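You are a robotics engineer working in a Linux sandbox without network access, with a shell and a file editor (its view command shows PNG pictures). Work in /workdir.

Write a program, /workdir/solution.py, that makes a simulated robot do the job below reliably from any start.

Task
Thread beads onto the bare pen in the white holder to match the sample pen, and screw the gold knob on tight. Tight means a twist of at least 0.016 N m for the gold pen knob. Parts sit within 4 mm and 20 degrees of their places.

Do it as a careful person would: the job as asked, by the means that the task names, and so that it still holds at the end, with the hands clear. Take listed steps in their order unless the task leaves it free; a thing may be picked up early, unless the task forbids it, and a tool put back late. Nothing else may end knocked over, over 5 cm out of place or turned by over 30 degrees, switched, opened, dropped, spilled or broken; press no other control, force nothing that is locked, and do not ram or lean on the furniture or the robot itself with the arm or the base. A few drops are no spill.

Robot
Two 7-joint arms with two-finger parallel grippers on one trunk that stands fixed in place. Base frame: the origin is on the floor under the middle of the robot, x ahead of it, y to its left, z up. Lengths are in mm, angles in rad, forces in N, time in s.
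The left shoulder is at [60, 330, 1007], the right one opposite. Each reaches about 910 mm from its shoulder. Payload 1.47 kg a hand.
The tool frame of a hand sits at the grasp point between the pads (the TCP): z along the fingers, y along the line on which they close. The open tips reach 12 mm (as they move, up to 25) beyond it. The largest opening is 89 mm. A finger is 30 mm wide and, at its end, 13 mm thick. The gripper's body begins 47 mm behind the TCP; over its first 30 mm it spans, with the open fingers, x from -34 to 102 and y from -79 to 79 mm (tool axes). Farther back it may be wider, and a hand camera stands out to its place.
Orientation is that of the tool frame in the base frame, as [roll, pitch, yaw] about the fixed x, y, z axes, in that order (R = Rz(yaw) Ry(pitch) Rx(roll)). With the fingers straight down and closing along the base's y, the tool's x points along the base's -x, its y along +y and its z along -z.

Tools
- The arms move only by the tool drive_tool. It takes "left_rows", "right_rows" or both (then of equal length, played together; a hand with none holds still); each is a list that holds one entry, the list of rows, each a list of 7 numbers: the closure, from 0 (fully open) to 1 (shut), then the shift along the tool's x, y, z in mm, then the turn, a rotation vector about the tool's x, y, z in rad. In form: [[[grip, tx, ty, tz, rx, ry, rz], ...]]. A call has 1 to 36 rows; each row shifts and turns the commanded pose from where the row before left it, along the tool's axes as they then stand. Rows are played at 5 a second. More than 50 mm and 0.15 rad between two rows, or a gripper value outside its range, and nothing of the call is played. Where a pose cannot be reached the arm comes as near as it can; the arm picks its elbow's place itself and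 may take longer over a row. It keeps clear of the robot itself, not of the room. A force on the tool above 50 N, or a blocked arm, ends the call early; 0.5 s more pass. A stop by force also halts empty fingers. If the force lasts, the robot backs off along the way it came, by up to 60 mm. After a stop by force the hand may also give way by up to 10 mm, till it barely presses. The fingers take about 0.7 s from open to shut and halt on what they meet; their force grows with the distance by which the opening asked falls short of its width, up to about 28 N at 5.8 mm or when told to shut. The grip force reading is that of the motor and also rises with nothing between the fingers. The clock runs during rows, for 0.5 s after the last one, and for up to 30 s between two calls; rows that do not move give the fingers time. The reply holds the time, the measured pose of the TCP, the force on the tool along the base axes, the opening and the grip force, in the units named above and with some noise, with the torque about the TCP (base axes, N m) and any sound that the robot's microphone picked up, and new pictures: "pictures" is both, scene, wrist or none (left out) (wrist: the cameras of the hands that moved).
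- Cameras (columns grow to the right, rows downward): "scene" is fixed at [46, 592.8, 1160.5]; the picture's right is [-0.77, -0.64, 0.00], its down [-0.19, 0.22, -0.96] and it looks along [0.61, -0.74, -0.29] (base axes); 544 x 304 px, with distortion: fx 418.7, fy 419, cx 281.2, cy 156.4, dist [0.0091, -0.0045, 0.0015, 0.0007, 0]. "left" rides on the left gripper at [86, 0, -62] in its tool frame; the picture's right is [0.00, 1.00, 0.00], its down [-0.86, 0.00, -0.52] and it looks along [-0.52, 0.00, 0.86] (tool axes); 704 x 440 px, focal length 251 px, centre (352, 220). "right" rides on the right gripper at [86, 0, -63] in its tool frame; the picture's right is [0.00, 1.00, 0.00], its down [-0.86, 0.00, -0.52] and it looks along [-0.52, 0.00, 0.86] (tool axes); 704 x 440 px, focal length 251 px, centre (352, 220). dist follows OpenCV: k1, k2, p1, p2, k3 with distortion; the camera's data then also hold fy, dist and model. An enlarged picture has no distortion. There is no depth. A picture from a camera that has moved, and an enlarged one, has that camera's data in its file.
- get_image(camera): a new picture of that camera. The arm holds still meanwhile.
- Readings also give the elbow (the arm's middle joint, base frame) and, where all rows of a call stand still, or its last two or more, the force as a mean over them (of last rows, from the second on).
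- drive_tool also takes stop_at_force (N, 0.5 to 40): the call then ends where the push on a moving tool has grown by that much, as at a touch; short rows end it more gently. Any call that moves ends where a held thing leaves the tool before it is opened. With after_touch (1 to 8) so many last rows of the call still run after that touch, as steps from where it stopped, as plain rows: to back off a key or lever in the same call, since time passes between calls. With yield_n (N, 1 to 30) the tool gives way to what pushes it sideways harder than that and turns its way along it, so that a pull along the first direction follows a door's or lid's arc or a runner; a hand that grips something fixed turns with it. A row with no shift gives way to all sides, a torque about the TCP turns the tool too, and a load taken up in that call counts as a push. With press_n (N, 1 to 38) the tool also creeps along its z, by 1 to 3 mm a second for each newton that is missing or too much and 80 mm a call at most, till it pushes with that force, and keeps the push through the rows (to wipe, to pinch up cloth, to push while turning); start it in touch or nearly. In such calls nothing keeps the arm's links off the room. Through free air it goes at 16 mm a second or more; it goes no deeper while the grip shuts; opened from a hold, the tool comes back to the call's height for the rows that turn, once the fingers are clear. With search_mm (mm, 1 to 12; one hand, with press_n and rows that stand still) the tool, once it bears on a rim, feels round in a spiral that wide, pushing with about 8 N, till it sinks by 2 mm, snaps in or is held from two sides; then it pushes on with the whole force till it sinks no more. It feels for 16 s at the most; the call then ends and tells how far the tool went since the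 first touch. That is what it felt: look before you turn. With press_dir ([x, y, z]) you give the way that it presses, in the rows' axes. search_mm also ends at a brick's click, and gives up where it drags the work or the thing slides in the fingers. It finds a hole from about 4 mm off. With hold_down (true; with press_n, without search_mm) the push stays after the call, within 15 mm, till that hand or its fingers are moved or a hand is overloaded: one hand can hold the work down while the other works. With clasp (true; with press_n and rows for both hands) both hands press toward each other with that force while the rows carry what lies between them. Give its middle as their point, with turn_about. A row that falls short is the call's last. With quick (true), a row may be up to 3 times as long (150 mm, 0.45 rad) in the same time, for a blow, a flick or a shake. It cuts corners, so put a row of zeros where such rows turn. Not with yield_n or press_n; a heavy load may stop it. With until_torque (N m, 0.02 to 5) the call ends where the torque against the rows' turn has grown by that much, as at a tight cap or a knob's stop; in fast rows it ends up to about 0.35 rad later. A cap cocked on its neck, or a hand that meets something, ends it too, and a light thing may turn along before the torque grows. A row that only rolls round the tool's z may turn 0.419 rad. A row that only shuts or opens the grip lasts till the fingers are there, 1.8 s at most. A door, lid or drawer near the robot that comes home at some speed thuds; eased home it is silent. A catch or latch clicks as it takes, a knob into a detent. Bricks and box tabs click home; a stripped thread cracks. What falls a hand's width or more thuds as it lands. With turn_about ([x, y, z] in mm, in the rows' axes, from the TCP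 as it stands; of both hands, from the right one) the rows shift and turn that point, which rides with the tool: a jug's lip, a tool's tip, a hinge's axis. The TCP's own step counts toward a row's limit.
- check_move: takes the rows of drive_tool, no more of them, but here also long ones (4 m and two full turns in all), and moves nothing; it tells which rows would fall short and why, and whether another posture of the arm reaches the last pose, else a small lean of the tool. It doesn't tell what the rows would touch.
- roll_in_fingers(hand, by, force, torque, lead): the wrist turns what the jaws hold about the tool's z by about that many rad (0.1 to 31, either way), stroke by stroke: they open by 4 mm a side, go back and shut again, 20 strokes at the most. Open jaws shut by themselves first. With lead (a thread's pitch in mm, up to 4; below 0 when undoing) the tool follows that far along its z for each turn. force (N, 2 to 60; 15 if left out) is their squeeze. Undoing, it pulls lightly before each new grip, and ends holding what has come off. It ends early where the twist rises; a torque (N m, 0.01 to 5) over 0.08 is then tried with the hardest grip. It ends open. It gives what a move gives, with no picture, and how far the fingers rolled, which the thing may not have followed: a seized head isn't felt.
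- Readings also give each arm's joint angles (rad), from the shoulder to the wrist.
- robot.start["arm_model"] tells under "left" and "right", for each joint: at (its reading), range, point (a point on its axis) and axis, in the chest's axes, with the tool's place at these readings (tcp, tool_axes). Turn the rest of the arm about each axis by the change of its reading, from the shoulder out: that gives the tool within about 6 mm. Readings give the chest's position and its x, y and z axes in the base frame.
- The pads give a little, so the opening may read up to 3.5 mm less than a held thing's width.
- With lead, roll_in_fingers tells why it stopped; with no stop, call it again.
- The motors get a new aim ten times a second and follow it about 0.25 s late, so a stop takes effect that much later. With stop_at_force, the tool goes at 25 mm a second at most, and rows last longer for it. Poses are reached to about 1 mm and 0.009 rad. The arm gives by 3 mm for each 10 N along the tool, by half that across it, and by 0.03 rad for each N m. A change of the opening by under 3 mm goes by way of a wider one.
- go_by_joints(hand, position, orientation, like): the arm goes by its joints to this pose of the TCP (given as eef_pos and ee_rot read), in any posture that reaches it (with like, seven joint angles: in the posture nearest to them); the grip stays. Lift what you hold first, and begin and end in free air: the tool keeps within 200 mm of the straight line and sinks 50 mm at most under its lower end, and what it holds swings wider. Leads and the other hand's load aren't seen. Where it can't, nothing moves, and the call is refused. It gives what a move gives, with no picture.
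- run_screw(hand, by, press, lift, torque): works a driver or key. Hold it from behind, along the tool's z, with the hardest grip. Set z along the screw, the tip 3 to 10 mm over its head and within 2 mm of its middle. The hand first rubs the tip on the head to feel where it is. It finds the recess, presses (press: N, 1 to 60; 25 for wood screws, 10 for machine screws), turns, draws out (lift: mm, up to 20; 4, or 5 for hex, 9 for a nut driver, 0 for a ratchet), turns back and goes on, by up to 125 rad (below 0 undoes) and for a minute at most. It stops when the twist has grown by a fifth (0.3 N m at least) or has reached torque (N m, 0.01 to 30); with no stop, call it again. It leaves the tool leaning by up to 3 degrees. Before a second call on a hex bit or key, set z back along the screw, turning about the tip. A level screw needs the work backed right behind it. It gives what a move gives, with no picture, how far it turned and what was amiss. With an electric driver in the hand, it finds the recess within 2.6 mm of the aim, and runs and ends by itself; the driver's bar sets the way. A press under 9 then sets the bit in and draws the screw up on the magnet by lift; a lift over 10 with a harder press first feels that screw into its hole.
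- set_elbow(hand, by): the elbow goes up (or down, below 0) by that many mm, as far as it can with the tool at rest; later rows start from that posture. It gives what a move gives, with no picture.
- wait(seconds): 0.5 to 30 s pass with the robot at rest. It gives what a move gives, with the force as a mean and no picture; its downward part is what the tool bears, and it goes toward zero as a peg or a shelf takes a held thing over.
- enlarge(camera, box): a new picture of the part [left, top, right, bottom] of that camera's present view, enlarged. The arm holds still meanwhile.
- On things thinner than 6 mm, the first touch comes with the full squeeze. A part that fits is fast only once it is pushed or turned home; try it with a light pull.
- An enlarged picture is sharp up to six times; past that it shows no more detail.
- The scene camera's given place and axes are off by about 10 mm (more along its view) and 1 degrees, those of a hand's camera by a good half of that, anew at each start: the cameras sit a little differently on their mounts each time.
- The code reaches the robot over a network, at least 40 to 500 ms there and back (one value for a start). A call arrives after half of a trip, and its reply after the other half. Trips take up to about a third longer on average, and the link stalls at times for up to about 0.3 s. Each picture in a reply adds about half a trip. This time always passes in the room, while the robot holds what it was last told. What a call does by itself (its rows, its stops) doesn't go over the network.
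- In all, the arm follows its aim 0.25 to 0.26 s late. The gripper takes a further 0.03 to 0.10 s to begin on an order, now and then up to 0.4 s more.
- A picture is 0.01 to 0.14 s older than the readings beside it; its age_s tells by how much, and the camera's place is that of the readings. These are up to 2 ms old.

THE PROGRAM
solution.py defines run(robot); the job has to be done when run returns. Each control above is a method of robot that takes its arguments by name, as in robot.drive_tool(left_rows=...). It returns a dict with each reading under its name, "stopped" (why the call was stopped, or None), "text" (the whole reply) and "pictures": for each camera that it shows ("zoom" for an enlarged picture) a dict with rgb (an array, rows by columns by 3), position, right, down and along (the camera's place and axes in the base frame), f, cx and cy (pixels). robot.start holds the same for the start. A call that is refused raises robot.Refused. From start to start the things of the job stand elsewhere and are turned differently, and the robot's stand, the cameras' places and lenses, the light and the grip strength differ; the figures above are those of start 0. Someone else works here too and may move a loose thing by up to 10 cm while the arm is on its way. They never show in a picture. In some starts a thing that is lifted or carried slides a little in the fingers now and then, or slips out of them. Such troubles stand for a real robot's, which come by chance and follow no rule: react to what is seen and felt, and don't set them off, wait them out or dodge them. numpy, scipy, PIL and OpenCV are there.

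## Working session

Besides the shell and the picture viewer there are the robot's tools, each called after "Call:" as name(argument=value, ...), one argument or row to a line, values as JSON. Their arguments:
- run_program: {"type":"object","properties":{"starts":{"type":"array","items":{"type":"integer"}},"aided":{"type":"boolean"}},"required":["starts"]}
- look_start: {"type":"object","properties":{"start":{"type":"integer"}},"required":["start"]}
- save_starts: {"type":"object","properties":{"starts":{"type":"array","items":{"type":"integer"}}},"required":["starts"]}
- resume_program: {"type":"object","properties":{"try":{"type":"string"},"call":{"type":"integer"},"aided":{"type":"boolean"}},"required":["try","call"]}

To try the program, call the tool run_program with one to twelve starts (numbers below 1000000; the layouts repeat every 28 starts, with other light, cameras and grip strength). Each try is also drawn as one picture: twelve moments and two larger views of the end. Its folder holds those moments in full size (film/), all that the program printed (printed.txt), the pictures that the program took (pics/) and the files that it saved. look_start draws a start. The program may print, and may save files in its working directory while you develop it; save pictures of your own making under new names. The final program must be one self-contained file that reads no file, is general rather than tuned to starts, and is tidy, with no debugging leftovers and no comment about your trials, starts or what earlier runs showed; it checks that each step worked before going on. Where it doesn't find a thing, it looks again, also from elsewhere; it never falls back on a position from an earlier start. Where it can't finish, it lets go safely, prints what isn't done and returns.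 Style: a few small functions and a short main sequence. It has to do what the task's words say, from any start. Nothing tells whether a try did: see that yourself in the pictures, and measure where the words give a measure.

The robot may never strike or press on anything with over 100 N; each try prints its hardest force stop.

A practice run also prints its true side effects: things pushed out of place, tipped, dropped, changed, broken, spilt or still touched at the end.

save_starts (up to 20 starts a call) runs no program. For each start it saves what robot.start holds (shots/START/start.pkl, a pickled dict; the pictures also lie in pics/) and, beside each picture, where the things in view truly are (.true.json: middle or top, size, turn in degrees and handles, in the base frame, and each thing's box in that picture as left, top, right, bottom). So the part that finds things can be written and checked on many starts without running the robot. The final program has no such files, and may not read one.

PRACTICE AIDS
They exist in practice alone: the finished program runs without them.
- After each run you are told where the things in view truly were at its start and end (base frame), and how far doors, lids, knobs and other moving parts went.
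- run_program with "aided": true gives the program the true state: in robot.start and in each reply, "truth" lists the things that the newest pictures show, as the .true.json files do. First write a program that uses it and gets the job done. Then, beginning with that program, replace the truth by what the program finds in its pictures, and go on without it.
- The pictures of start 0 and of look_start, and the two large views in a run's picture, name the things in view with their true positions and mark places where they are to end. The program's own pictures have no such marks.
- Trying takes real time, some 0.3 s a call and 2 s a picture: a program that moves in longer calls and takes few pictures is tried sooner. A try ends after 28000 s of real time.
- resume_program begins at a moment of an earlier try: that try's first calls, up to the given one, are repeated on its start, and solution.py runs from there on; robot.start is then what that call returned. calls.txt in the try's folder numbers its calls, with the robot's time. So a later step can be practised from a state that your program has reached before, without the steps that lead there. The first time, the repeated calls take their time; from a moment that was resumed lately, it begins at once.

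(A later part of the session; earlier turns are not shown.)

Call:
run_program(
  starts=[248,249,250,251,252,253,254,255,256,257,258,259],
)

```text
start 248: the program ran to its end; ended at 762 s after 519 calls; force stops 0; side effects: none; picture: runs/050_start248/film.png
truly, at the start (base frame, mm): bare pen stand middle [701.0, -89.0, 844.0], turned 168.0 degrees; blue hexagon bead middle [534.0, -131.0, 763.0], turned 75.0 degrees; white round bead middle [493.0, -123.0, 756.0], turned -176.0 degrees; purple flower bead middle [610.0, 237.0, 754.0], turned -115.0 degrees; green cube bead middle [607.0, 168.0, 756.0], turned 176.0 degrees; red barrel bead middle [685.0, 65.0, 764.0], turned -2.0 degrees; yellow star bead middle [655.0, -276.0, 754.0], turned 173.0 degrees; pink round bead middle [483.0, 101.0, 757.0], turned 102.0 degrees; gold pen knob middle [557.0, -279.0, 758.0], turned 30.0 degrees; finished sample pen middle [662.0, -195.0, 849.0], turned -90.0 degrees; black round bead middle [551.0, 38.0, 765.0], turned -67.0 degrees; cream bead board middle [610.0, -65.0, 754.0], turned -90.0 degrees; orange cube bead middle [612.0, -12.0, 764.0], turned 25.0 degrees
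truly, at the end (base frame, mm): bare pen stand middle [702.0, -91.0, 844.0], turned 165.0 degrees; blue hexagon bead middle [701.0, -91.0, 847.0], turned 38.0 degrees; white round bead middle [701.0, -91.0, 859.0], turned -164.0 degrees; purple flower bead middle [702.0, -91.0, 869.0], turned -147.0 degrees; green cube bead middle [702.0, -91.0, 880.0], turned 101.0 degrees; red barrel bead middle [702.0, -91.0, 893.0], turned -28.0 degrees; yellow star bead middle [702.0, -90.0, 904.0], turned 160.0 degrees; pink round bead middle [702.0, -92.0, 915.0], turned 100.0 degrees; gold pen knob middle [702.0, -91.0, 932.0], turned 149.0 degrees
truly, parts that move: top left drawer slides from 0 (shut) to 360 (open) mm: 0 at the start, 0 to 0 on the way, 0 at the end; middle left drawer slides from 0 (shut) to 360 (open) mm: 0 at the start, 0 to 0 on the way, 0 at the end

start 249: the program ran to its end; ended at 652 s after 437 calls; force stops 0; side effects: none; picture: runs/050_start249/film.png
truly, at the start (base frame, mm): bare pen stand middle [552.0, -236.0, 844.0], turned -69.0 degrees; blue hexagon bead middle [528.0, -137.0, 763.0], turned 140.0 degrees; white round bead middle [692.0, -79.0, 764.0], turned 107.0 degrees; purple flower bead middle [583.0, 110.0, 759.0], turned 130.0 degrees; green cube bead middle [560.0, 195.0, 756.0], turned 100.0 degrees; red barrel bead middle [608.0, -57.0, 764.0], turned -116.0 degrees; yellow star bead middle [497.0, -143.0, 758.0], turned 6.0 degrees; pink round bead middle [555.0, 74.0, 765.0], turned -34.0 degrees; gold pen knob middle [530.0, -75.0, 766.0], turned 38.0 degrees; black round bead middle [565.0, 32.0, 765.0], turned -73.0 degrees; orange cube bead middle [620.0, -24.0, 764.0], turned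 19.0 degrees; cream bead board middle [613.0, -76.0, 754.0], turned -96.0 degrees; finished sample pen middle [652.0, -210.0, 849.0], turned -96.0 degrees; swatch card middle [800.0, 173.0, 751.0], turned -86.0 degrees
truly, at the end (base frame, mm): bare pen stand middle [553.0, -236.0, 844.0], turned -70.0 degrees; blue hexagon bead middle [553.0, -237.0, 847.0], turned 164.0 degrees; white round bead middle [553.0, -237.0, 859.0], turned 111.0 degrees; purple flower bead middle [553.0, -237.0, 869.0], turned -13.0 degrees; green cube bead middle [553.0, -237.0, 880.0], turned 102.0 degrees; red barrel bead middle [553.0, -237.0, 893.0], turned -136.0 degrees; yellow star bead middle [554.0, -236.0, 904.0], turned 130.0 degrees; pink round bead middle [552.0, -237.0, 915.0], turned -22.0 degrees; gold pen knob middle [553.0, -236.0, 932.0], turned 23.0 degrees
truly, parts that move: top left drawer slides from 0 (shut) to 360 (open) mm: 0 at the start, 0 to 0 on the way, 0 at the end; middle left drawer slides from 0 (shut) to 360 (open) mm: 0 at the start, 0 to 0 on the way, 0 at the end

start 250: the program ran to its end; ended at 669 s after 401 calls; force stops 0; side effects: none; picture: runs/050_start250/film.png
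truly, at the start (base frame, mm): bare pen stand middle [513.0, -164.0, 844.0], turned 95.0 degrees; blue hexagon bead middle [669.0, -123.0, 763.0], turned -9.0 degrees; white round bead middle [697.0, -20.0, 764.0], turned 166.0 degrees; purple flower bead middle [520.0, 166.0, 754.0], turned 6.0 degrees; green cube bead middle [624.0, 146.0, 756.0], turned 56.0 degrees; red barrel bead middle [593.0, 6.0, 764.0], turned -169.0 degrees; yellow star bead middle [611.0, -69.0, 762.0], turned -89.0 degrees; pink round bead middle [572.0, 185.0, 757.0], turned 100.0 degrees; gold pen knob middle [599.0, -154.0, 766.0], turned -94.0 degrees; black round bead middle [553.0, 28.0, 765.0], turned -70.0 degrees; finished sample pen middle [651.0, -210.0, 849.0], turned -93.0 degrees; orange cube bead middle [611.0, -25.0, 764.0], turned 22.0 degrees; cream bead board middle [606.0, -77.0, 754.0], turned -93.0 degrees
truly, at the end (base frame, mm): bare pen stand middle [516.0, -160.0, 844.0], turned 94.0 degrees; blue hexagon bead middle [516.0, -159.0, 847.0], turned -28.0 degrees; white round bead middle [516.0, -159.0, 859.0], turned 155.0 degrees; purple flower bead middle [516.0, -159.0, 869.0], turned -19.0 degrees; green cube bead middle [516.0, -159.0, 880.0], turned 45.0 degrees; red barrel bead middle [516.0, -159.0, 893.0], turned -157.0 degrees; yellow star bead middle [515.0, -159.0, 904.0], turned -123.0 degrees; pink round bead middle [516.0, -159.0, 915.0], turned 35.0 degrees; gold pen knob middle [516.0, -160.0, 932.0], turned -64.0 degrees
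truly, parts that move: top left drawer slides from 0 (shut) to 360 (open) mm: 0 at the start, 0 to 0 on the way, 0 at the end; middle left drawer slides from 0 (shut) to 360 (open) mm: 0 at the start, 0 to 0 on the way, 0 at the end

start 251: the program ran to its end; ended at 636 s after 425 calls; force stops 0; side effects: none; picture: runs/050_start251/film.png
truly, at the start (base frame, mm): bare pen stand middle [489.0, -276.0, 842.0], turned 103.0 degrees; blue hexagon bead middle [502.0, -32.0, 763.0], turned 23.0 degrees; white round bead middle [640.0, -141.0, 764.0], turned -128.0 degrees; purple flower bead middle [598.0, 200.0, 754.0], turned 137.0 degrees; green cube bead middle [599.0, 139.0, 756.0], turned 37.0 degrees; red barrel bead middle [486.0, -100.0, 764.0], turned 2.0 degrees; yellow star bead middle [632.0, -28.0, 762.0], turned -89.0 degrees; pink round bead middle [560.0, 133.0, 757.0], turned -178.0 degrees; gold pen knob middle [556.0, -64.0, 766.0], turned 158.0 degrees; finished sample pen middle [606.0, -206.0, 849.0], turned -87.0 degrees; black round bead middle [485.0, 21.0, 765.0], turned -64.0 degrees; cream bead board middle [548.0, -79.0, 754.0], turned -87.0 degrees; orange cube bead middle [548.0, -26.0, 764.0], turned 28.0 degrees
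truly, at the end (base frame, mm): bare pen stand middle [498.0, -291.0, 836.0], turned 92.0 degrees; blue hexagon bead middle [498.0, -291.0, 839.0], turned -69.0 degrees; white round bead middle [498.0, -291.0, 851.0], turned 103.0 degrees; purple flower bead middle [498.0, -291.0, 861.0], turned 97.0 degrees; green cube bead middle [498.0, -291.0, 872.0], turned -25.0 degrees; red barrel bead middle [497.0, -291.0, 885.0], turned -61.0 degrees; yellow star bead middle [497.0, -290.0, 896.0], turned -147.0 degrees; pink round bead middle [498.0, -291.0, 907.0], turned 100.0 degrees; gold pen knob middle [498.0, -291.0, 924.0], turned 103.0 degrees
truly, parts that move: top left drawer slides from 0 (shut) to 360 (open) mm: 0 at the start, 0 to 0 on the way, 0 at the end

start 252: the program ran to its end; ended at 836 s after 459 calls; force stops 0; side effects: none; picture: runs/050_start252/film.png
truly, at the start (base frame, mm): bare pen stand middle [665.0, -40.0, 844.0], turned -88.0 degrees; blue hexagon bead middle [613.0, 132.0, 763.0], turned -123.0 degrees; white round bead middle [587.0, 37.0, 764.0], turned -81.0 degrees; purple flower bead middle [683.0, 251.0, 754.0], turned 32.0 degrees; green cube bead middle [694.0, 208.0, 756.0], turned -122.0 degrees; red barrel bead middle [746.0, -13.0, 764.0], turned -62.0 degrees; yellow star bead middle [571.0, -199.0, 761.0], turned 104.0 degrees; pink round bead middle [623.0, 209.0, 757.0], turned 136.0 degrees; gold pen knob middle [552.0, -136.0, 758.0], turned -92.0 degrees; black round bead middle [602.0, 81.0, 765.0], turned -65.0 degrees; finished sample pen middle [720.0, -148.0, 849.0], turned -88.0 degrees
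truly, at the end (base frame, mm): bare pen stand middle [663.0, -40.0, 844.0], turned -86.0 degrees; blue hexagon bead middle [664.0, -40.0, 847.0], turned -112.0 degrees; white round bead middle [663.0, -39.0, 859.0], turned -84.0 degrees; purple flower bead middle [663.0, -39.0, 869.0], turned 57.0 degrees; green cube bead middle [663.0, -39.0, 880.0], turned -112.0 degrees; red barrel bead middle [663.0, -39.0, 893.0], turned -9.0 degrees; yellow star bead middle [662.0, -39.0, 904.0], turned -102.0 degrees; pink round bead middle [663.0, -39.0, 915.0], turned 127.0 degrees; gold pen knob middle [663.0, -40.0, 932.0], turned 66.0 degrees
truly, parts that move: top left drawer slides from 0 (shut) to 360 (open) mm: 0 at the start, 0 to 0 on the way, 0 at the end

start 253: the program ran to its end; ended at 636 s after 404 calls; force stops 0; side effects: none; picture: runs/050_start253/film.png
truly, at the start (base frame, mm): bare pen stand middle [613.0, -194.0, 844.0], turned -5.0 degrees; blue hexagon bead middle [587.0, -37.0, 763.0], turned -47.0 degrees; white round bead middle [664.0, -289.0, 756.0], turned 151.0 degrees; purple flower bead middle [616.0, 218.0, 754.0], turned -97.0 degrees; green cube bead middle [740.0, 194.0, 756.0], turned -54.0 degrees; red barrel bead middle [758.0, 32.0, 764.0], turned 159.0 degrees; yellow star bead middle [765.0, -18.0, 762.0], turned -12.0 degrees; pink round bead middle [591.0, 155.0, 757.0], turned -128.0 degrees; gold pen knob middle [732.0, -104.0, 766.0], turned 120.0 degrees; black round bead middle [617.0, 22.0, 765.0], turned -68.0 degrees; orange cube bead middle [677.0, -29.0, 764.0], turned 24.0 degrees
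truly, at the end (base frame, mm): bare pen stand middle [614.0, -193.0, 844.0], turned -8.0 degrees; blue hexagon bead middle [615.0, -193.0, 847.0], turned -90.0 degrees; white round bead middle [615.0, -193.0, 859.0], turned 163.0 degrees; purple flower bead middle [615.0, -193.0, 869.0], turned -139.0 degrees; green cube bead middle [615.0, -193.0, 880.0], turned -48.0 degrees; red barrel bead middle [615.0, -193.0, 893.0], turned 150.0 degrees; yellow star bead middle [615.0, -194.0, 904.0], turned -17.0 degrees; pink round bead middle [615.0, -193.0, 915.0], turned -153.0 degrees; gold pen knob middle [614.0, -193.0, 932.0], turned 137.0 degrees
truly, parts that move: top left drawer slides from 0 (shut) to 360 (open) mm: 0 at the start, 0 to 0 on the way, 0 at the end; middle left drawer slides from 0 (shut) to 360 (open) mm: 0 at the start, 0 to 0 on the way, 0 at the end

start 254: the program ran to its end; ended at 648 s after 400 calls; force stops 0; side effects: none; picture: runs/050_start254/film.png
truly, at the start (base frame, mm): bare pen stand middle [645.0, -90.0, 844.0], turned -90.0 degrees; blue hexagon bead middle [687.0, 78.0, 763.0], turned 92.0 degrees; white round bead middle [558.0, -90.0, 764.0], turned -67.0 degrees; purple flower bead middle [629.0, 153.0, 754.0], turned -9.0 degrees; green cube bead middle [685.0, 195.0, 756.0], turned -92.0 degrees; red barrel bead middle [710.0, -62.0, 764.0], turned -111.0 degrees; yellow star bead middle [749.0, -11.0, 761.0], turned -56.0 degrees; pink round bead middle [573.0, 167.0, 757.0], turned 67.0 degrees; gold pen knob middle [600.0, -209.0, 766.0], turned 60.0 degrees; finished sample pen middle [696.0, -200.0, 849.0], turned -90.0 degrees; black round bead middle [586.0, 34.0, 765.0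], turned -67.0 degrees; cream bead board middle [645.0, -70.0, 754.0], turned -90.0 degrees; orange cube bead middle [647.0, -17.0, 764.0], turned 25.0 degrees
truly, at the end (base frame, mm): bare pen stand middle [640.0, -93.0, 844.0], turned -88.0 degrees; blue hexagon bead middle [639.0, -94.0, 847.0], turned 53.0 degrees; white round bead middle [640.0, -94.0, 859.0], turned -75.0 degrees; purple flower bead middle [640.0, -94.0, 869.0], turned -6.0 degrees; green cube bead middle [640.0, -94.0, 880.0], turned -129.0 degrees; red barrel bead middle [640.0, -93.0, 893.0], turned -74.0 degrees; yellow star bead middle [639.0, -94.0, 904.0], turned -13.0 degrees; pink round bead middle [639.0, -93.0, 915.0], turned 55.0 degrees; gold pen knob middle [640.0, -93.0, 932.0], turned 49.0 degrees
truly, parts that move: top left drawer slides from 0 (shut) to 360 (open) mm: 0 at the start, 0 to 0 on the way, 0 at the end

start 255: the program ran to its end; ended at 668 s after 465 calls; force stops 0; side effects: none; picture: runs/050_start255/film.png
truly, at the start (base frame, mm): bare pen stand middle [524.0, -125.0, 844.0], turned 103.0 degrees; blue hexagon bead middle [637.0, -83.0, 763.0], turned 154.0 degrees; white round bead middle [671.0, -23.0, 764.0], turned 31.0 degrees; purple flower bead middle [554.0, 148.0, 754.0], turned 47.0 degrees; green cube bead middle [499.0, 187.0, 756.0], turned -124.0 degrees; red barrel bead middle [511.0, -45.0, 764.0], turned -141.0 degrees; yellow star bead middle [478.0, -52.0, 762.0], turned -106.0 degrees; pink round bead middle [503.0, 229.0, 757.0], turned 169.0 degrees; gold pen knob middle [529.0, -243.0, 766.0], turned 161.0 degrees; finished sample pen middle [634.0, -206.0, 849.0], turned -87.0 degrees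; black round bead middle [511.0, 21.0, 765.0], turned -64.0 degrees; cream bead board middle [575.0, -79.0, 754.0], turned -87.0 degrees; orange cube bead middle [574.0, -26.0, 764.0], turned 28.0 degrees
truly, at the end (base frame, mm): bare pen stand middle [524.0, -116.0, 844.0], turned 95.0 degrees; blue hexagon bead middle [524.0, -115.0, 847.0], turned 123.0 degrees; white round bead middle [524.0, -115.0, 859.0], turned -48.0 degrees; purple flower bead middle [524.0, -116.0, 869.0], turned 40.0 degrees; green cube bead middle [524.0, -116.0, 880.0], turned -127.0 degrees; red barrel bead middle [524.0, -116.0, 893.0], turned -154.0 degrees; yellow star bead middle [523.0, -116.0, 904.0], turned -90.0 degrees; pink round bead middle [524.0, -115.0, 915.0], turned 151.0 degrees; gold pen knob middle [524.0, -116.0, 932.0], turned -179.0 degrees
truly, parts that move: top left drawer slides from 0 (shut) to 360 (open) mm: 0 at the start, 0 to 0 on the way, 0 at the end; middle left drawer slides from 0 (shut) to 360 (open) mm: 0 at the start, 0 to 0 on the way, 0 at the end

start 256: the program ran to its end; ended at 791 s after 515 calls; force stops 0; side effects: none; picture: runs/050_start256/film.png
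truly, at the start (base frame, mm): bare pen stand middle [669.0, 4.0, 844.0], turned -89.0 degrees; blue hexagon bead middle [581.0, -13.0, 763.0], turned 19.0 degrees; white round bead middle [605.0, -217.0, 756.0], turned 177.0 degrees; purple flower bead middle [719.0, 270.0, 754.0], turned -43.0 degrees; green cube bead middle [573.0, 293.0, 756.0], turned -154.0 degrees; red barrel bead middle [726.0, 13.0, 764.0], turned -5.0 degrees; yellow star bead middle [531.0, -11.0, 754.0], turned 1.0 degrees; pink round bead middle [742.0, 181.0, 765.0], turned -47.0 degrees; gold pen knob middle [547.0, 114.0, 759.0], turned 98.0 degrees; black round bead middle [607.0, 126.0, 765.0], turned -66.0 degrees; orange cube bead middle [669.0, 77.0, 764.0], turned 26.0 degrees; cream bead board middle [668.0, 24.0, 754.0], turned -89.0 degrees
truly, at the end (base frame, mm): bare pen stand middle [667.0, 2.0, 844.0], turned -82.0 degrees; blue hexagon bead middle [668.0, 1.0, 847.0], turned 10.0 degrees; white round bead middle [668.0, 1.0, 859.0], turned -163.0 degrees; purple flower bead middle [668.0, 1.0, 869.0], turned -77.0 degrees; green cube bead middle [668.0, 1.0, 880.0], turned 146.0 degrees; red barrel bead middle [668.0, 1.0, 893.0], turned 44.0 degrees; yellow star bead middle [668.0, 1.0, 904.0], turned 25.0 degrees; pink round bead middle [668.0, 2.0, 915.0], turned -69.0 degrees; gold pen knob middle [667.0, 2.0, 932.0], turned 71.0 degrees
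truly, parts that move: top left drawer slides from 0 (shut) to 360 (open) mm: 0 at the start, 0 to 0 on the way, 0 at the end; middle left drawer slides from 0 (shut) to 360 (open) mm: 0 at the start, 0 to 0 on the way, 0 at the end

start 257: the program ran to its end; ended at 1062 s after 610 calls; force stops 0; side effects: none; picture: runs/050_start257/film.png
truly, at the start (base frame, mm): bare pen stand middle [777.0, 43.0, 844.0], turned 179.0 degrees; blue hexagon bead middle [723.0, 137.0, 763.0], turned 37.0 degrees; white round bead middle [694.0, -10.0, 764.0], turned -118.0 degrees; purple flower bead middle [681.0, 247.0, 754.0], turned -139.0 degrees; green cube bead middle [580.0, 279.0, 756.0], turned -33.0 degrees; red barrel bead middle [588.0, 49.0, 764.0], turned -106.0 degrees; yellow star bead middle [636.0, 36.0, 762.0], turned 28.0 degrees; pink round bead middle [596.0, 185.0, 765.0], turned -167.0 degrees; gold pen knob middle [570.0, -33.0, 766.0], turned -54.0 degrees; black round bead middle [601.0, 138.0, 765.0], turned -67.0 degrees; orange cube bead middle [662.0, 88.0, 764.0], turned 25.0 degrees; finished sample pen middle [712.0, -95.0, 849.0], turned -90.0 degrees; cream bead board middle [660.0, 35.0, 754.0], turned -90.0 degrees
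truly, at the end (base frame, mm): bare pen stand middle [773.0, 52.0, 843.0], turned 170.0 degrees; blue hexagon bead middle [773.0, 53.0, 846.0], turned -26.0 degrees; white round bead middle [774.0, 52.0, 858.0], turned -132.0 degrees; purple flower bead middle [776.0, 52.0, 868.0], turned -171.0 degrees; green cube bead middle [776.0, 52.0, 879.0], turned -125.0 degrees; red barrel bead middle [778.0, 53.0, 892.0], turned -137.0 degrees; yellow star bead middle [779.0, 52.0, 903.0], turned 11.0 degrees; pink round bead middle [780.0, 52.0, 914.0], turned 32.0 degrees; gold pen knob middle [782.0, 52.0, 931.0], turned -43.0 degrees
truly, parts that move: top left drawer slides from 0 (shut) to 360 (open) mm: 0 at the start, 0 to 0 on the way, 0 at the end

start 258: the program ran to its end; ended at 709 s after 465 calls; force stops 0; side effects: none; picture: runs/050_start258/film.png
truly, at the start (base frame, mm): bare pen stand middle [676.0, 7.0, 844.0], turned -84.0 degrees; blue hexagon bead middle [604.0, -39.0, 763.0], turned 30.0 degrees; white round bead middle [578.0, -136.0, 764.0], turned -52.0 degrees; purple flower bead middle [649.0, 261.0, 754.0], turned 133.0 degrees; green cube bead middle [618.0, 200.0, 764.0], turned 27.0 degrees; red barrel bead middle [603.0, 145.0, 764.0], turned 129.0 degrees; yellow star bead middle [598.0, 24.0, 762.0], turned 163.0 degrees; pink round bead middle [531.0, 218.0, 758.0], turned 108.0 degrees; gold pen knob middle [563.0, 46.0, 766.0], turned -3.0 degrees; finished sample pen middle [678.0, -96.0, 849.0], turned -90.0 degrees; black round bead middle [568.0, 137.0, 765.0], turned -67.0 degrees; cream bead board middle [627.0, 34.0, 754.0], turned -90.0 degrees; orange cube bead middle [629.0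, 87.0, 764.0], turned 25.0 degrees
truly, at the end (base frame, mm): bare pen stand middle [681.0, 13.0, 844.0], turned -98.0 degrees; blue hexagon bead middle [681.0, 12.0, 847.0], turned 3.0 degrees; white round bead middle [681.0, 12.0, 859.0], turned -50.0 degrees; purple flower bead middle [681.0, 12.0, 869.0], turned 109.0 degrees; green cube bead middle [681.0, 12.0, 880.0], turned -38.0 degrees; red barrel bead middle [681.0, 12.0, 893.0], turned 107.0 degrees; yellow star bead middle [681.0, 13.0, 904.0], turned 168.0 degrees; pink round bead middle [681.0, 12.0, 915.0], turned -28.0 degrees; gold pen knob middle [681.0, 13.0, 932.0], turned -15.0 degrees
truly, parts that move: top left drawer slides from 0 (shut) to 360 (open) mm: 0 at the start, 0 to 0 on the way, 0 at the end

start 259: the program ran to its end; ended at 747 s after 397 calls; force stops 0; side effects: none; picture: runs/050_start259/film.png
truly, at the start (base frame, mm): bare pen stand middle [647.0, -53.0, 844.0], turned 77.0 degrees; blue hexagon bead middle [546.0, -26.0, 763.0], turned 77.0 degrees; white round bead middle [729.0, -1.0, 756.0], turned 157.0 degrees; purple flower bead middle [684.0, 122.0, 762.0], turned -161.0 degrees; green cube bead middle [606.0, 154.0, 764.0], turned 74.0 degrees; red barrel bead middle [531.0, -163.0, 764.0], turned 6.0 degrees; yellow star bead middle [713.0, 47.0, 761.0], turned -74.0 degrees; pink round bead middle [540.0, 201.0, 757.0], turned -24.0 degrees; gold pen knob middle [566.0, -158.0, 766.0], turned -15.0 degrees; black round bead middle [551.0, 88.0, 765.0], turned -67.0 degrees; orange cube bead middle [612.0, 38.0, 764.0], turned 25.0 degrees; cream bead board middle [610.0, -15.0, 754.0], turned -90.0 degrees; finished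 sample pen middle [662.0, -145.0, 849.0], turned -90.0 degrees
truly, at the end (base frame, mm): bare pen stand middle [648.0, -53.0, 844.0], turned 75.0 degrees; blue hexagon bead middle [648.0, -52.0, 847.0], turned 53.0 degrees; white round bead middle [648.0, -53.0, 859.0], turned 138.0 degrees; purple flower bead middle [648.0, -53.0, 869.0], turned -167.0 degrees; green cube bead middle [648.0, -53.0, 880.0], turned 64.0 degrees; red barrel bead middle [648.0, -53.0, 893.0], turned 31.0 degrees; yellow star bead middle [647.0, -52.0, 904.0], turned -153.0 degrees; pink round bead middle [647.0, -52.0, 915.0], turned -37.0 degrees; gold pen knob middle [648.0, -53.0, 932.0], turned -25.0 degrees
truly, parts that move: top left drawer slides from 0 (shut) to 360 (open) mm: 0 at the start, 0 to 0 on the way, 0 at the end
```

Call:
run_program(
  starts=[260,261,262,263,264,265,266,267,269,271,272,273],
)

```text
start 260: the program ran to its end; ended at 690 s after 447 calls; force stops 0; side effects: none; picture: runs/051_start260/film.png
truly, at the start (base frame, mm): bare pen stand middle [605.0, -151.0, 844.0], turned -92.0 degrees; blue hexagon bead middle [727.0, 3.0, 763.0], turned 123.0 degrees; white round bead middle [775.0, 15.0, 756.0], turned -136.0 degrees; purple flower bead middle [706.0, 274.0, 754.0], turned 142.0 degrees; green cube bead middle [750.0, 241.0, 756.0], turned -125.0 degrees; red barrel bead middle [634.0, -17.0, 764.0], turned -111.0 degrees; yellow star bead middle [701.0, -36.0, 762.0], turned 180.0 degrees; pink round bead middle [620.0, 247.0, 757.0], turned 53.0 degrees; gold pen knob middle [694.0, 75.0, 766.0], turned 61.0 degrees; black round bead middle [596.0, 121.0, 765.0], turned -68.0 degrees; orange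 cube bead middle [655.0, 70.0, 764.0], turned 24.0 degrees; cream bead board middle [652.0, 17.0, 754.0], turned -91.0 degrees; finished sample pen middle [702.0, -114.0, 849.0], turned -91.0 degrees
truly, at the end (base frame, mm): bare pen stand middle [607.0, -149.0, 844.0], turned -100.0 degrees; blue hexagon bead middle [608.0, -149.0, 847.0], turned 89.0 degrees; white round bead middle [608.0, -149.0, 859.0], turned -174.0 degrees; purple flower bead middle [608.0, -149.0, 869.0], turned 63.0 degrees; green cube bead middle [608.0, -149.0, 880.0], turned -142.0 degrees; red barrel bead middle [608.0, -149.0, 893.0], turned -115.0 degrees; yellow star bead middle [608.0, -148.0, 904.0], turned 151.0 degrees; pink round bead middle [608.0, -149.0, 915.0], turned 12.0 degrees; gold pen knob middle [607.0, -149.0, 932.0], turned 36.0 degrees
truly, parts that move: top left drawer slides from 0 (shut) to 360 (open) mm: 0 at the start, 0 to 0 on the way, 0 at the end

start 261: the program ran to its end; ended at 764 s after 420 calls; force stops 0; side effects: none; picture: runs/051_start261/film.png
truly, at the start (base frame, mm): bare pen stand middle [649.0, -44.0, 844.0], turned 176.0 degrees; blue hexagon bead middle [785.0, -36.0, 763.0], turned -159.0 degrees; white round bead middle [629.0, 45.0, 764.0], turned 142.0 degrees; purple flower bead middle [705.0, 302.0, 754.0], turned 84.0 degrees; green cube bead middle [762.0, 270.0, 756.0], turned 54.0 degrees; red barrel bead middle [628.0, 188.0, 764.0], turned 22.0 degrees; yellow star bead middle [733.0, -179.0, 754.0], turned 22.0 degrees; pink round bead middle [648.0, 290.0, 757.0], turned -118.0 degrees; gold pen knob middle [783.0, 58.0, 766.0], turned 94.0 degrees; black round bead middle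 [651.0, 138.0, 765.0], turned -67.0 degrees; orange cube bead middle [712.0, 88.0, 764.0], turned 25.0 degrees; cream bead board middle [710.0, 35.0, 754.0], turned -90.0 degrees
truly, at the end (base frame, mm): bare pen stand middle [654.0, -35.0, 844.0], turned 163.0 degrees; blue hexagon bead middle [654.0, -35.0, 847.0], turned -168.0 degrees; white round bead middle [654.0, -35.0, 859.0], turned 114.0 degrees; purple flower bead middle [654.0, -35.0, 869.0], turned 27.0 degrees; green cube bead middle [654.0, -35.0, 880.0], turned 52.0 degrees; red barrel bead middle [654.0, -35.0, 893.0], turned -14.0 degrees; yellow star bead middle [654.0, -36.0, 904.0], turned 8.0 degrees; pink round bead middle [654.0, -35.0, 915.0], turned -165.0 degrees; gold pen knob middle [654.0, -35.0, 932.0], turned 63.0 degrees
truly, parts that move: top left drawer slides from 0 (shut) to 360 (open) mm: 0 at the start, 0 to 0 on the way, 0 at the end; middle left drawer slides from 0 (shut) to 360 (open) mm: 0 at the start, 0 to 0 on the way, 0 at the end

start 262: the program did not end by itself; ended at 57 s after 34 calls; force stops 0; side effects: none; picture: runs/051_start262/film.png
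truly, at the start (base frame, mm): bare pen stand middle [731.0, 20.0, 841.0], turned -89.0 degrees; blue hexagon bead middle [697.0, 182.0, 763.0], turned 67.0 degrees; white round bead middle [511.0, -122.0, 764.0], turned 66.0 degrees; purple flower bead middle [567.0, 315.0, 754.0], turned 41.0 degrees; green cube bead middle [662.0, 259.0, 756.0], turned -40.0 degrees; red barrel bead middle [557.0, 1.0, 764.0], turned -22.0 degrees; yellow star bead middle [491.0, 26.0, 754.0], turned 175.0 degrees; pink round bead middle [613.0, 256.0, 757.0], turned 107.0 degrees; gold pen knob middle [596.0, -98.0, 766.0], turned -32.0 degrees; black round bead middle [551.0, 138.0, 765.0], turned -67.0 degrees; orange cube bead middle [612.0, 88.0, 764.0], turned 25.0 degrees; cream bead board middle [610.0, 35.0, 754.0], turned -90.0 degrees; finished sample pen middle [662.0, -95.0, 849.0], turned -90.0 degrees
truly, at the end (base frame, mm): bare pen stand middle [731.0, 20.0, 841.0], turned -89.0 degrees; blue hexagon bead middle [697.0, 182.0, 763.0], turned 67.0 degrees; white round bead middle [511.0, -122.0, 764.0], turned 66.0 degrees; purple flower bead middle [567.0, 315.0, 754.0], turned 41.0 degrees; green cube bead middle [662.0, 259.0, 756.0], turned -40.0 degrees; red barrel bead middle [557.0, 1.0, 764.0], turned -22.0 degrees; yellow star bead middle [491.0, 26.0, 754.0], turned 175.0 degrees; pink round bead middle [613.0, 256.0, 757.0], turned 107.0 degrees; gold pen knob middle [596.0, -98.0, 766.0], turned -32.0 degrees; finished sample pen middle [662.0, -95.0, 849.0], turned -90.0 degrees; cream bead board middle [610.0, 35.0, 754.0], turned -90.0 degrees; orange cube bead middle [612.0, 88.0, 764.0], turned 25.0 degrees; black round bead middle [551.0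, 138.0, 765.0], turned -67.0 degrees
truly, parts that move: top left drawer slides from 0 (shut) to 360 (open) mm: 0 at the start, 0 to 0 on the way, 0 at the end

start 263: the program ran to its end; ended at 804 s after 458 calls; force stops 0; side effects: none; picture: runs/051_start263/film.png
truly, at the start (base frame, mm): bare pen stand middle [560.0, -35.0, 844.0], turned -90.0 degrees; blue hexagon bead middle [483.0, 22.0, 763.0], turned -29.0 degrees; white round bead middle [466.0, -125.0, 764.0], turned 26.0 degrees; purple flower bead middle [476.0, 200.0, 754.0], turned -107.0 degrees; green cube bead middle [658.0, 231.0, 756.0], turned 163.0 degrees; red barrel bead middle [643.0, 72.0, 764.0], turned 147.0 degrees; yellow star bead middle [496.0, 1.0, 762.0], turned 86.0 degrees; pink round bead middle [655.0, 168.0, 758.0], turned 40.0 degrees; gold pen knob middle [525.0, -139.0, 766.0], turned -70.0 degrees; finished sample pen middle [612.0, -145.0, 849.0], turned -90.0 degrees; cream bead board middle [560.0, -15.0, 754.0], turned -90.0 degrees; orange cube bead middle [562.0, 38.0, 764.0], turned 25.0 degrees; black round bead middle [501.0, 88.0, 765.0], turned -67.0 degrees
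truly, at the end (base frame, mm): bare pen stand middle [559.0, -30.0, 844.0], turned -98.0 degrees; blue hexagon bead middle [559.0, -29.0, 847.0], turned -21.0 degrees; white round bead middle [559.0, -29.0, 859.0], turned 39.0 degrees; purple flower bead middle [559.0, -29.0, 869.0], turned -133.0 degrees; green cube bead middle [559.0, -29.0, 880.0], turned 132.0 degrees; red barrel bead middle [559.0, -30.0, 893.0], turned 78.0 degrees; yellow star bead middle [560.0, -29.0, 904.0], turned 104.0 degrees; pink round bead middle [559.0, -30.0, 915.0], turned 3.0 degrees; gold pen knob middle [559.0, -30.0, 932.0], turned -79.0 degrees
truly, parts that move: top left drawer slides from 0 (shut) to 360 (open) mm: 0 at the start, 0 to 0 on the way, 0 at the end; middle left drawer slides from 0 (shut) to 360 (open) mm: 0 at the start, 0 to 0 on the way, 0 at the end

start 264: the program ran to its end; ended at 828 s after 586 calls; force stops 0; side effects: none; picture: runs/051_start264/film.png
truly, at the start (base frame, mm): bare pen stand middle [615.0, -85.0, 844.0], turned 130.0 degrees; blue hexagon bead middle [577.0, -4.0, 763.0], turned 141.0 degrees; white round bead middle [759.0, 16.0, 764.0], turned -135.0 degrees; purple flower bead middle [569.0, 168.0, 754.0], turned -164.0 degrees; green cube bead middle [650.0, 72.0, 764.0], turned -144.0 degrees; red barrel bead middle [648.0, 28.0, 764.0], turned 145.0 degrees; yellow star bead middle [568.0, -203.0, 762.0], turned 96.0 degrees; pink round bead middle [696.0, 201.0, 757.0], turned -170.0 degrees; gold pen knob middle [731.0, -101.0, 766.0], turned 14.0 degrees; finished sample pen middle [712.0, -195.0, 849.0], turned -90.0 degrees; cream bead board middle [660.0, -65.0, 754.0], turned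 -90.0 degrees; black round bead middle [601.0, 38.0, 765.0], turned -67.0 degrees; orange cube bead middle [662.0, -12.0, 764.0], turned 25.0 degrees
truly, at the end (base frame, mm): bare pen stand middle [616.0, -85.0, 844.0], turned 128.0 degrees; blue hexagon bead middle [616.0, -86.0, 847.0], turned 105.0 degrees; white round bead middle [616.0, -86.0, 859.0], turned -146.0 degrees; purple flower bead middle [616.0, -86.0, 869.0], turned 166.0 degrees; green cube bead middle [616.0, -86.0, 880.0], turned -111.0 degrees; red barrel bead middle [616.0, -86.0, 893.0], turned -174.0 degrees; yellow star bead middle [617.0, -85.0, 904.0], turned 125.0 degrees; pink round bead middle [616.0, -86.0, 915.0], turned 138.0 degrees; gold pen knob middle [616.0, -85.0, 932.0], turned 6.0 degrees
truly, parts that move: top left drawer slides from 0 (shut) to 360 (open) mm: 0 at the start, 0 to 0 on the way, 0 at the end

start 265: the program ran to its end; ended at 756 s after 445 calls; force stops 0; side effects: none; picture: runs/051_start265/film.png
truly, at the start (base frame, mm): bare pen stand middle [576.0, -164.0, 844.0], turned -93.0 degrees; blue hexagon bead middle [500.0, 41.0, 763.0], turned -92.0 degrees; white round bead middle [617.0, -73.0, 764.0], turned 91.0 degrees; purple flower bead middle [595.0, 30.0, 762.0], turned 45.0 degrees; green cube bead middle [568.0, 82.0, 756.0], turned 172.0 degrees; red barrel bead middle [649.0, -106.0, 764.0], turned -127.0 degrees; yellow star bead middle [450.0, -249.0, 760.0], turned 89.0 degrees; pink round bead middle [483.0, 113.0, 757.0], turned 48.0 degrees; gold pen knob middle [648.0, -141.0, 766.0], turned 179.0 degrees; black round bead middle [507.0, -21.0, 765.0], turned -70.0 degrees; finished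 sample pen middle [607.0, -259.0, 849.0], turned -93.0 degrees; orange cube bead middle [566.0, -74.0, 764.0], turned 22.0 degrees; cream bead board middle [561.0, -127.0, 754.0], turned -93.0 degrees; swatch card middle [750.0, 123.0, 751.0], turned -86.0 degrees
truly, at the end (base frame, mm): bare pen stand middle [578.0, -160.0, 844.0], turned -97.0 degrees; blue hexagon bead middle [578.0, -159.0, 847.0], turned -145.0 degrees; white round bead middle [578.0, -159.0, 859.0], turned 89.0 degrees; purple flower bead middle [578.0, -159.0, 869.0], turned 43.0 degrees; green cube bead middle [578.0, -159.0, 880.0], turned 126.0 degrees; red barrel bead middle [578.0, -159.0, 893.0], turned -173.0 degrees; yellow star bead middle [577.0, -160.0, 904.0], turned -53.0 degrees; pink round bead middle [578.0, -159.0, 915.0], turned 8.0 degrees; gold pen knob middle [578.0, -160.0, 932.0], turned 140.0 degrees; finished sample pen middle [608.0, -258.0, 849.0], turned -93.0 degrees
truly, parts that move: top left drawer slides from 0 (shut) to 360 (open) mm: 0 at the start, 0 to 0 on the way, 0 at the end; middle left drawer slides from 0 (shut) to 360 (open) mm: 0 at the start, 0 to 0 on the way, 0 at the end

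start 266: the program ran to its end; ended at 644 s after 406 calls; force stops 0; side effects: none; picture: runs/051_start266/film.png
truly, at the start (base frame, mm): bare pen stand middle [607.0, 34.0, 844.0], turned -93.0 degrees; blue hexagon bead middle [533.0, 60.0, 763.0], turned 137.0 degrees; white round bead middle [646.0, 88.0, 764.0], turned 82.0 degrees; purple flower bead middle [527.0, 289.0, 754.0], turned -132.0 degrees; green cube bead middle [501.0, 208.0, 756.0], turned 156.0 degrees; red barrel bead middle [669.0, 24.0, 764.0], turned 129.0 degrees; yellow star bead middle [516.0, 46.0, 762.0], turned 135.0 degrees; pink round bead middle [694.0, 277.0, 757.0], turned -134.0 degrees; gold pen knob middle [587.0, -102.0, 766.0], turned -126.0 degrees; black round bead middle [556.0, 160.0, 765.0], turned -70.0 degrees; orange cube bead middle [614.0, 107.0, 764.0], turned 22.0 degrees; cream bead board middle [609.0, 54.0, 754.0], turned -93.0 degrees; finished sample pen middle [653.0, -79.0, 849.0], turned -93.0 degrees
truly, at the end (base frame, mm): bare pen stand middle [601.0, 34.0, 844.0], turned -96.0 degrees; blue hexagon bead middle [601.0, 34.0, 847.0], turned 120.0 degrees; white round bead middle [600.0, 34.0, 859.0], turned 8.0 degrees; purple flower bead middle [601.0, 34.0, 869.0], turned 163.0 degrees; green cube bead middle [601.0, 34.0, 880.0], turned 141.0 degrees; red barrel bead middle [601.0, 34.0, 893.0], turned 168.0 degrees; yellow star bead middle [601.0, 35.0, 904.0], turned 150.0 degrees; pink round bead middle [601.0, 34.0, 915.0], turned 179.0 degrees; gold pen knob middle [601.0, 34.0, 932.0], turned -76.0 degrees
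truly, parts that move: top left drawer slides from 0 (shut) to 360 (open) mm: 0 at the start, 0 to 0 on the way, 0 at the end

start 267: the program ran to its end; ended at 657 s after 400 calls; force stops 0; side effects: none; picture: runs/051_start267/film.png
truly, at the start (base frame, mm): bare pen stand middle [609.0, -311.0, 836.0], turned 53.0 degrees; blue hexagon bead middle [642.0, -89.0, 763.0], turned -105.0 degrees; white round bead middle [508.0, -184.0, 757.0], turned 25.0 degrees; purple flower bead middle [658.0, 134.0, 754.0], turned 82.0 degrees; green cube bead middle [611.0, 99.0, 764.0], turned 128.0 degrees; red barrel bead middle [634.0, 41.0, 764.0], turned 98.0 degrees; yellow star bead middle [603.0, -138.0, 762.0], turned 97.0 degrees; pink round bead middle [522.0, 76.0, 765.0], turned -138.0 degrees; gold pen knob middle [489.0, 7.0, 759.0], turned 101.0 degrees; black round bead middle [557.0, 36.0, 765.0], turned -67.0 degrees; orange cube bead middle [617.0, -15.0, 764.0], turned 25.0 degrees; cream bead board middle [615.0, -67.0, 754.0], turned -90.0 degrees; finished sample pen middle [667.0, -197.0, 849.0], turned -90.0 degrees
truly, at the end (base frame, mm): bare pen stand middle [609.0, -308.0, 836.0], turned 48.0 degrees; blue hexagon bead middle [609.0, -307.0, 839.0], turned -153.0 degrees; white round bead middle [609.0, -308.0, 851.0], turned 155.0 degrees; purple flower bead middle [610.0, -308.0, 861.0], turned 27.0 degrees; green cube bead middle [609.0, -308.0, 872.0], turned 84.0 degrees; red barrel bead middle [609.0, -308.0, 885.0], turned 69.0 degrees; yellow star bead middle [610.0, -309.0, 896.0], turned 66.0 degrees; pink round bead middle [609.0, -308.0, 907.0], turned -162.0 degrees; gold pen knob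 middle [609.0, -308.0, 924.0], turned 81.0 degrees
truly, parts that move: top left drawer slides from 0 (shut) to 360 (open) mm: 0 at the start, 0 to 0 on the way, 0 at the end

start 269: the program ran to its end; ended at 845 s after 533 calls; force stops 0; side effects: none; picture: runs/051_start269/film.png
truly, at the start (base frame, mm): bare pen stand middle [751.0, -88.0, 844.0], turned -55.0 degrees; blue hexagon bead middle [631.0, -66.0, 763.0], turned -3.0 degrees; white round bead middle [625.0, -211.0, 764.0], turned 97.0 degrees; purple flower bead middle [628.0, 151.0, 754.0], turned -53.0 degrees; green cube bead middle [591.0, 92.0, 756.0], turned -98.0 degrees; red barrel bead middle [670.0, -9.0, 764.0], turned -19.0 degrees; yellow star bead middle [597.0, -67.0, 754.0], turned -55.0 degrees; pink round bead middle [694.0, 200.0, 757.0], turned 99.0 degrees; gold pen knob middle [602.0, 5.0, 759.0], turned -28.0 degrees; black round bead middle [651.0, 38.0, 765.0], turned -67.0 degrees; orange cube bead middle [712.0, -12.0, 764.0], turned 25.0 degrees; finished sample pen middle [762.0, -195.0, 849.0], turned -90.0 degrees
truly, at the end (base frame, mm): bare pen stand middle [753.0, -84.0, 844.0], turned -62.0 degrees; blue hexagon bead middle [754.0, -84.0, 847.0], turned -19.0 degrees; white round bead middle [754.0, -84.0, 859.0], turned 84.0 degrees; purple flower bead middle [754.0, -84.0, 869.0], turned -89.0 degrees; green cube bead middle [753.0, -85.0, 880.0], turned -82.0 degrees; red barrel bead middle [753.0, -84.0, 893.0], turned -25.0 degrees; yellow star bead middle [753.0, -85.0, 904.0], turned -16.0 degrees; pink round bead middle [754.0, -84.0, 915.0], turned 103.0 degrees; gold pen knob middle [753.0, -84.0, 932.0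], turned -24.0 degrees
truly, parts that move: top left drawer slides from 0 (shut) to 360 (open) mm: 0 at the start, 0 to 0 on the way, 0 at the end; middle left drawer slides from 0 (shut) to 360 (open) mm: 0 at the start, 0 to 0 on the way, 0 at the end

start 271: the program ran to its end; ended at 1095 s after 608 calls; force stops 0; side effects: none; picture: runs/051_start271/film.png
truly, at the start (base frame, mm): bare pen stand middle [792.0, 24.0, 844.0], turned -80.0 degrees; blue hexagon bead middle [692.0, 174.0, 763.0], turned -77.0 degrees; white round bead middle [619.0, 68.0, 764.0], turned 111.0 degrees; purple flower bead middle [732.0, 247.0, 754.0], turned 114.0 degrees; green cube bead middle [620.0, 188.0, 764.0], turned -126.0 degrees; red barrel bead middle [688.0, -61.0, 764.0], turned 120.0 degrees; yellow star bead middle [640.0, -74.0, 762.0], turned -50.0 degrees; pink round bead middle [778.0, 334.0, 757.0], turned -84.0 degrees; gold pen knob middle [692.0, -107.0, 766.0], turned -72.0 degrees; finished sample pen middle [762.0, -95.0, 849.0], turned -90.0 degrees
truly, at the end (base frame, mm): bare pen stand middle [783.0, 25.0, 844.0], turned -82.0 degrees; blue hexagon bead middle [783.0, 26.0, 847.0], turned -47.0 degrees; white round bead middle [783.0, 26.0, 859.0], turned 150.0 degrees; purple flower bead middle [783.0, 25.0, 869.0], turned 122.0 degrees; green cube bead middle [783.0, 25.0, 880.0], turned -156.0 degrees; red barrel bead middle [783.0, 25.0, 893.0], turned 149.0 degrees; yellow star bead middle [782.0, 24.0, 904.0], turned -48.0 degrees; pink round bead middle [783.0, 25.0, 915.0], turned 167.0 degrees; gold pen knob middle [783.0, 25.0, 932.0], turned -59.0 degrees
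truly, parts that move: top left drawer slides from 0 (shut) to 360 (open) mm: 0 at the start, 0 to 0 on the way, 0 at the end; middle left drawer slides from 0 (shut) to 360 (open) mm: 0 at the start, 0 to 0 on the way, 0 at the end

start 272: the program ran to its end; ended at 795 s after 472 calls; force stops 0; side effects: none; picture: runs/051_start272/film.png
truly, at the start (base frame, mm): bare pen stand middle [726.0, -91.0, 844.0], turned -87.0 degrees; blue hexagon bead middle [720.0, -194.0, 763.0], turned -129.0 degrees; white round bead middle [616.0, -76.0, 756.0], turned -134.0 degrees; purple flower bead middle [719.0, 180.0, 754.0], turned 104.0 degrees; green cube bead middle [673.0, 154.0, 756.0], turned -11.0 degrees; red barrel bead middle [791.0, -62.0, 764.0], turned -95.0 degrees; yellow star bead middle [634.0, -173.0, 762.0], turned 24.0 degrees; pink round bead middle [760.0, 179.0, 757.0], turned 167.0 degrees; gold pen knob middle [660.0, -110.0, 766.0], turned -84.0 degrees; finished sample pen middle [784.0, -198.0, 849.0], turned -87.0 degrees; cream bead board middle [725.0, -71.0, 754.0], turned -87.0 degrees; black round bead middle [661.0, 29.0, 765.0], turned -64.0 degrees; orange cube bead middle [725.0, -18.0, 764.0], turned 28.0 degrees
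truly, at the end (base frame, mm): bare pen stand middle [736.0, -91.0, 844.0], turned -90.0 degrees; blue hexagon bead middle [737.0, -91.0, 847.0], turned -131.0 degrees; white round bead middle [735.0, -91.0, 859.0], turned 78.0 degrees; purple flower bead middle [735.0, -91.0, 869.0], turned 55.0 degrees; green cube bead middle [735.0, -91.0, 880.0], turned -37.0 degrees; red barrel bead middle [735.0, -91.0, 893.0], turned -66.0 degrees; yellow star bead middle [736.0, -92.0, 904.0], turned 17.0 degrees; pink round bead middle [735.0, -91.0, 915.0], turned 130.0 degrees; gold pen knob middle [736.0, -91.0, 932.0], turned -48.0 degrees
truly, parts that move: top left drawer slides from 0 (shut) to 360 (open) mm: 0 at the start, 0 to 0 on the way, 0 at the end

start 273: the program ran to its end; ended at 876 s after 547 calls; force stops 0; side effects: none; picture: runs/051_start273/film.png
truly, at the start (base frame, mm): bare pen stand middle [813.0, 21.0, 844.0], turned 158.0 degrees; blue hexagon bead middle [637.0, -31.0, 763.0], turned 85.0 degrees; white round bead middle [661.0, -163.0, 756.0], turned -173.0 degrees; purple flower bead middle [603.0, 238.0, 754.0], turned 153.0 degrees; green cube bead middle [715.0, 267.0, 756.0], turned 92.0 degrees; red barrel bead middle [698.0, 15.0, 764.0], turned -105.0 degrees; yellow star bead middle [600.0, 20.0, 754.0], turned 49.0 degrees; pink round bead middle [763.0, 184.0, 765.0], turned -152.0 degrees; gold pen knob middle [638.0, 15.0, 766.0], turned -106.0 degrees; finished sample pen middle [762.0, -95.0, 849.0], turned -90.0 degrees; black round bead middle [651.0, 138.0, 765.0], turned -67.0 degrees; cream bead board middle [710.0, 35.0, 754.0], turned -90.0 degrees
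truly, at the end (base frame, mm): bare pen stand middle [812.0, 11.0, 844.0], turned 156.0 degrees; blue hexagon bead middle [812.0, 12.0, 847.0], turned 146.0 degrees; white round bead middle [812.0, 11.0, 859.0], turned -120.0 degrees; purple flower bead middle [812.0, 11.0, 869.0], turned -168.0 degrees; green cube bead middle [812.0, 12.0, 880.0], turned 139.0 degrees; red barrel bead middle [813.0, 12.0, 893.0], turned -57.0 degrees; yellow star bead middle [813.0, 11.0, 904.0], turned -18.0 degrees; pink round bead middle [813.0, 12.0, 915.0], turned -125.0 degrees; gold pen knob middle [814.0, 11.0, 932.0], turned -54.0 degrees
truly, parts that move: top left drawer slides from 0 (shut) to 360 (open) mm: 0 at the start, 0 to 0 on the way, 0 at the end; middle left drawer slides from 0 (shut) to 360 (open) mm: 0 at the start, 0 to 0 on the way, 0 at the end
```

```bash
cd /workdir && md5sum solution.py final_c.py && cat runs/05[01]_*/printed.txt; cat > t54.py <<'EOF'
import glob,re,sys
for r in sorted(glob.glob('runs/05[01]_*')):
    calls=[l.split() for l in open(r+'/calls.txt') if l[0].isdigit()]
    s=''.join({'drive_tool':'d','go_by_joints':'g','wait':'w','enlarge':'e'}.get(c[-1],'?') for c in calls)
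    sv=[(calls[m.start()][0],calls[m.start()][1]) for m in re.finditer(r'(gwe){3,}',s)]
    print(r[5:], len(calls), 'extra surveys', sv[2::2])
EOF
python3 t54.py
```

```text
734151251c74677df48875db3247d7c1  solution.py
734151251c74677df48875db3247d7c1  final_c.py
050_start248 518 extra surveys []
050_start249 437 extra surveys []
050_start250 401 extra surveys []
050_start251 425 extra surveys []
050_start252 458 extra surveys [('127', '236.6')]
050_start253 404 extra surveys []
050_start254 400 extra surveys []
050_start255 459 extra surveys []
050_start256 515 extra surveys [('188', '282.2')]
050_start257 610 extra surveys [('102', '171.2'), ('330', '534.1')]
050_start258 465 extra surveys []
050_start259 396 extra surveys []
051_start260 447 extra surveys [('218', '336.4')]
051_start261 420 extra surveys []
051_start262 34 extra surveys []
051_start263 458 extra surveys [('191', '336.4')]
051_start264 586 extra surveys [('193', '282.3')]
051_start265 445 extra surveys [('150', '258.2')]
051_start266 406 extra surveys []
051_start267 400 extra surveys []
051_start269 533 extra surveys []
051_start271 607 extra surveys [('256', '421.9')]
051_start272 472 extra surveys []
051_start273 547 extra surveys []
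```

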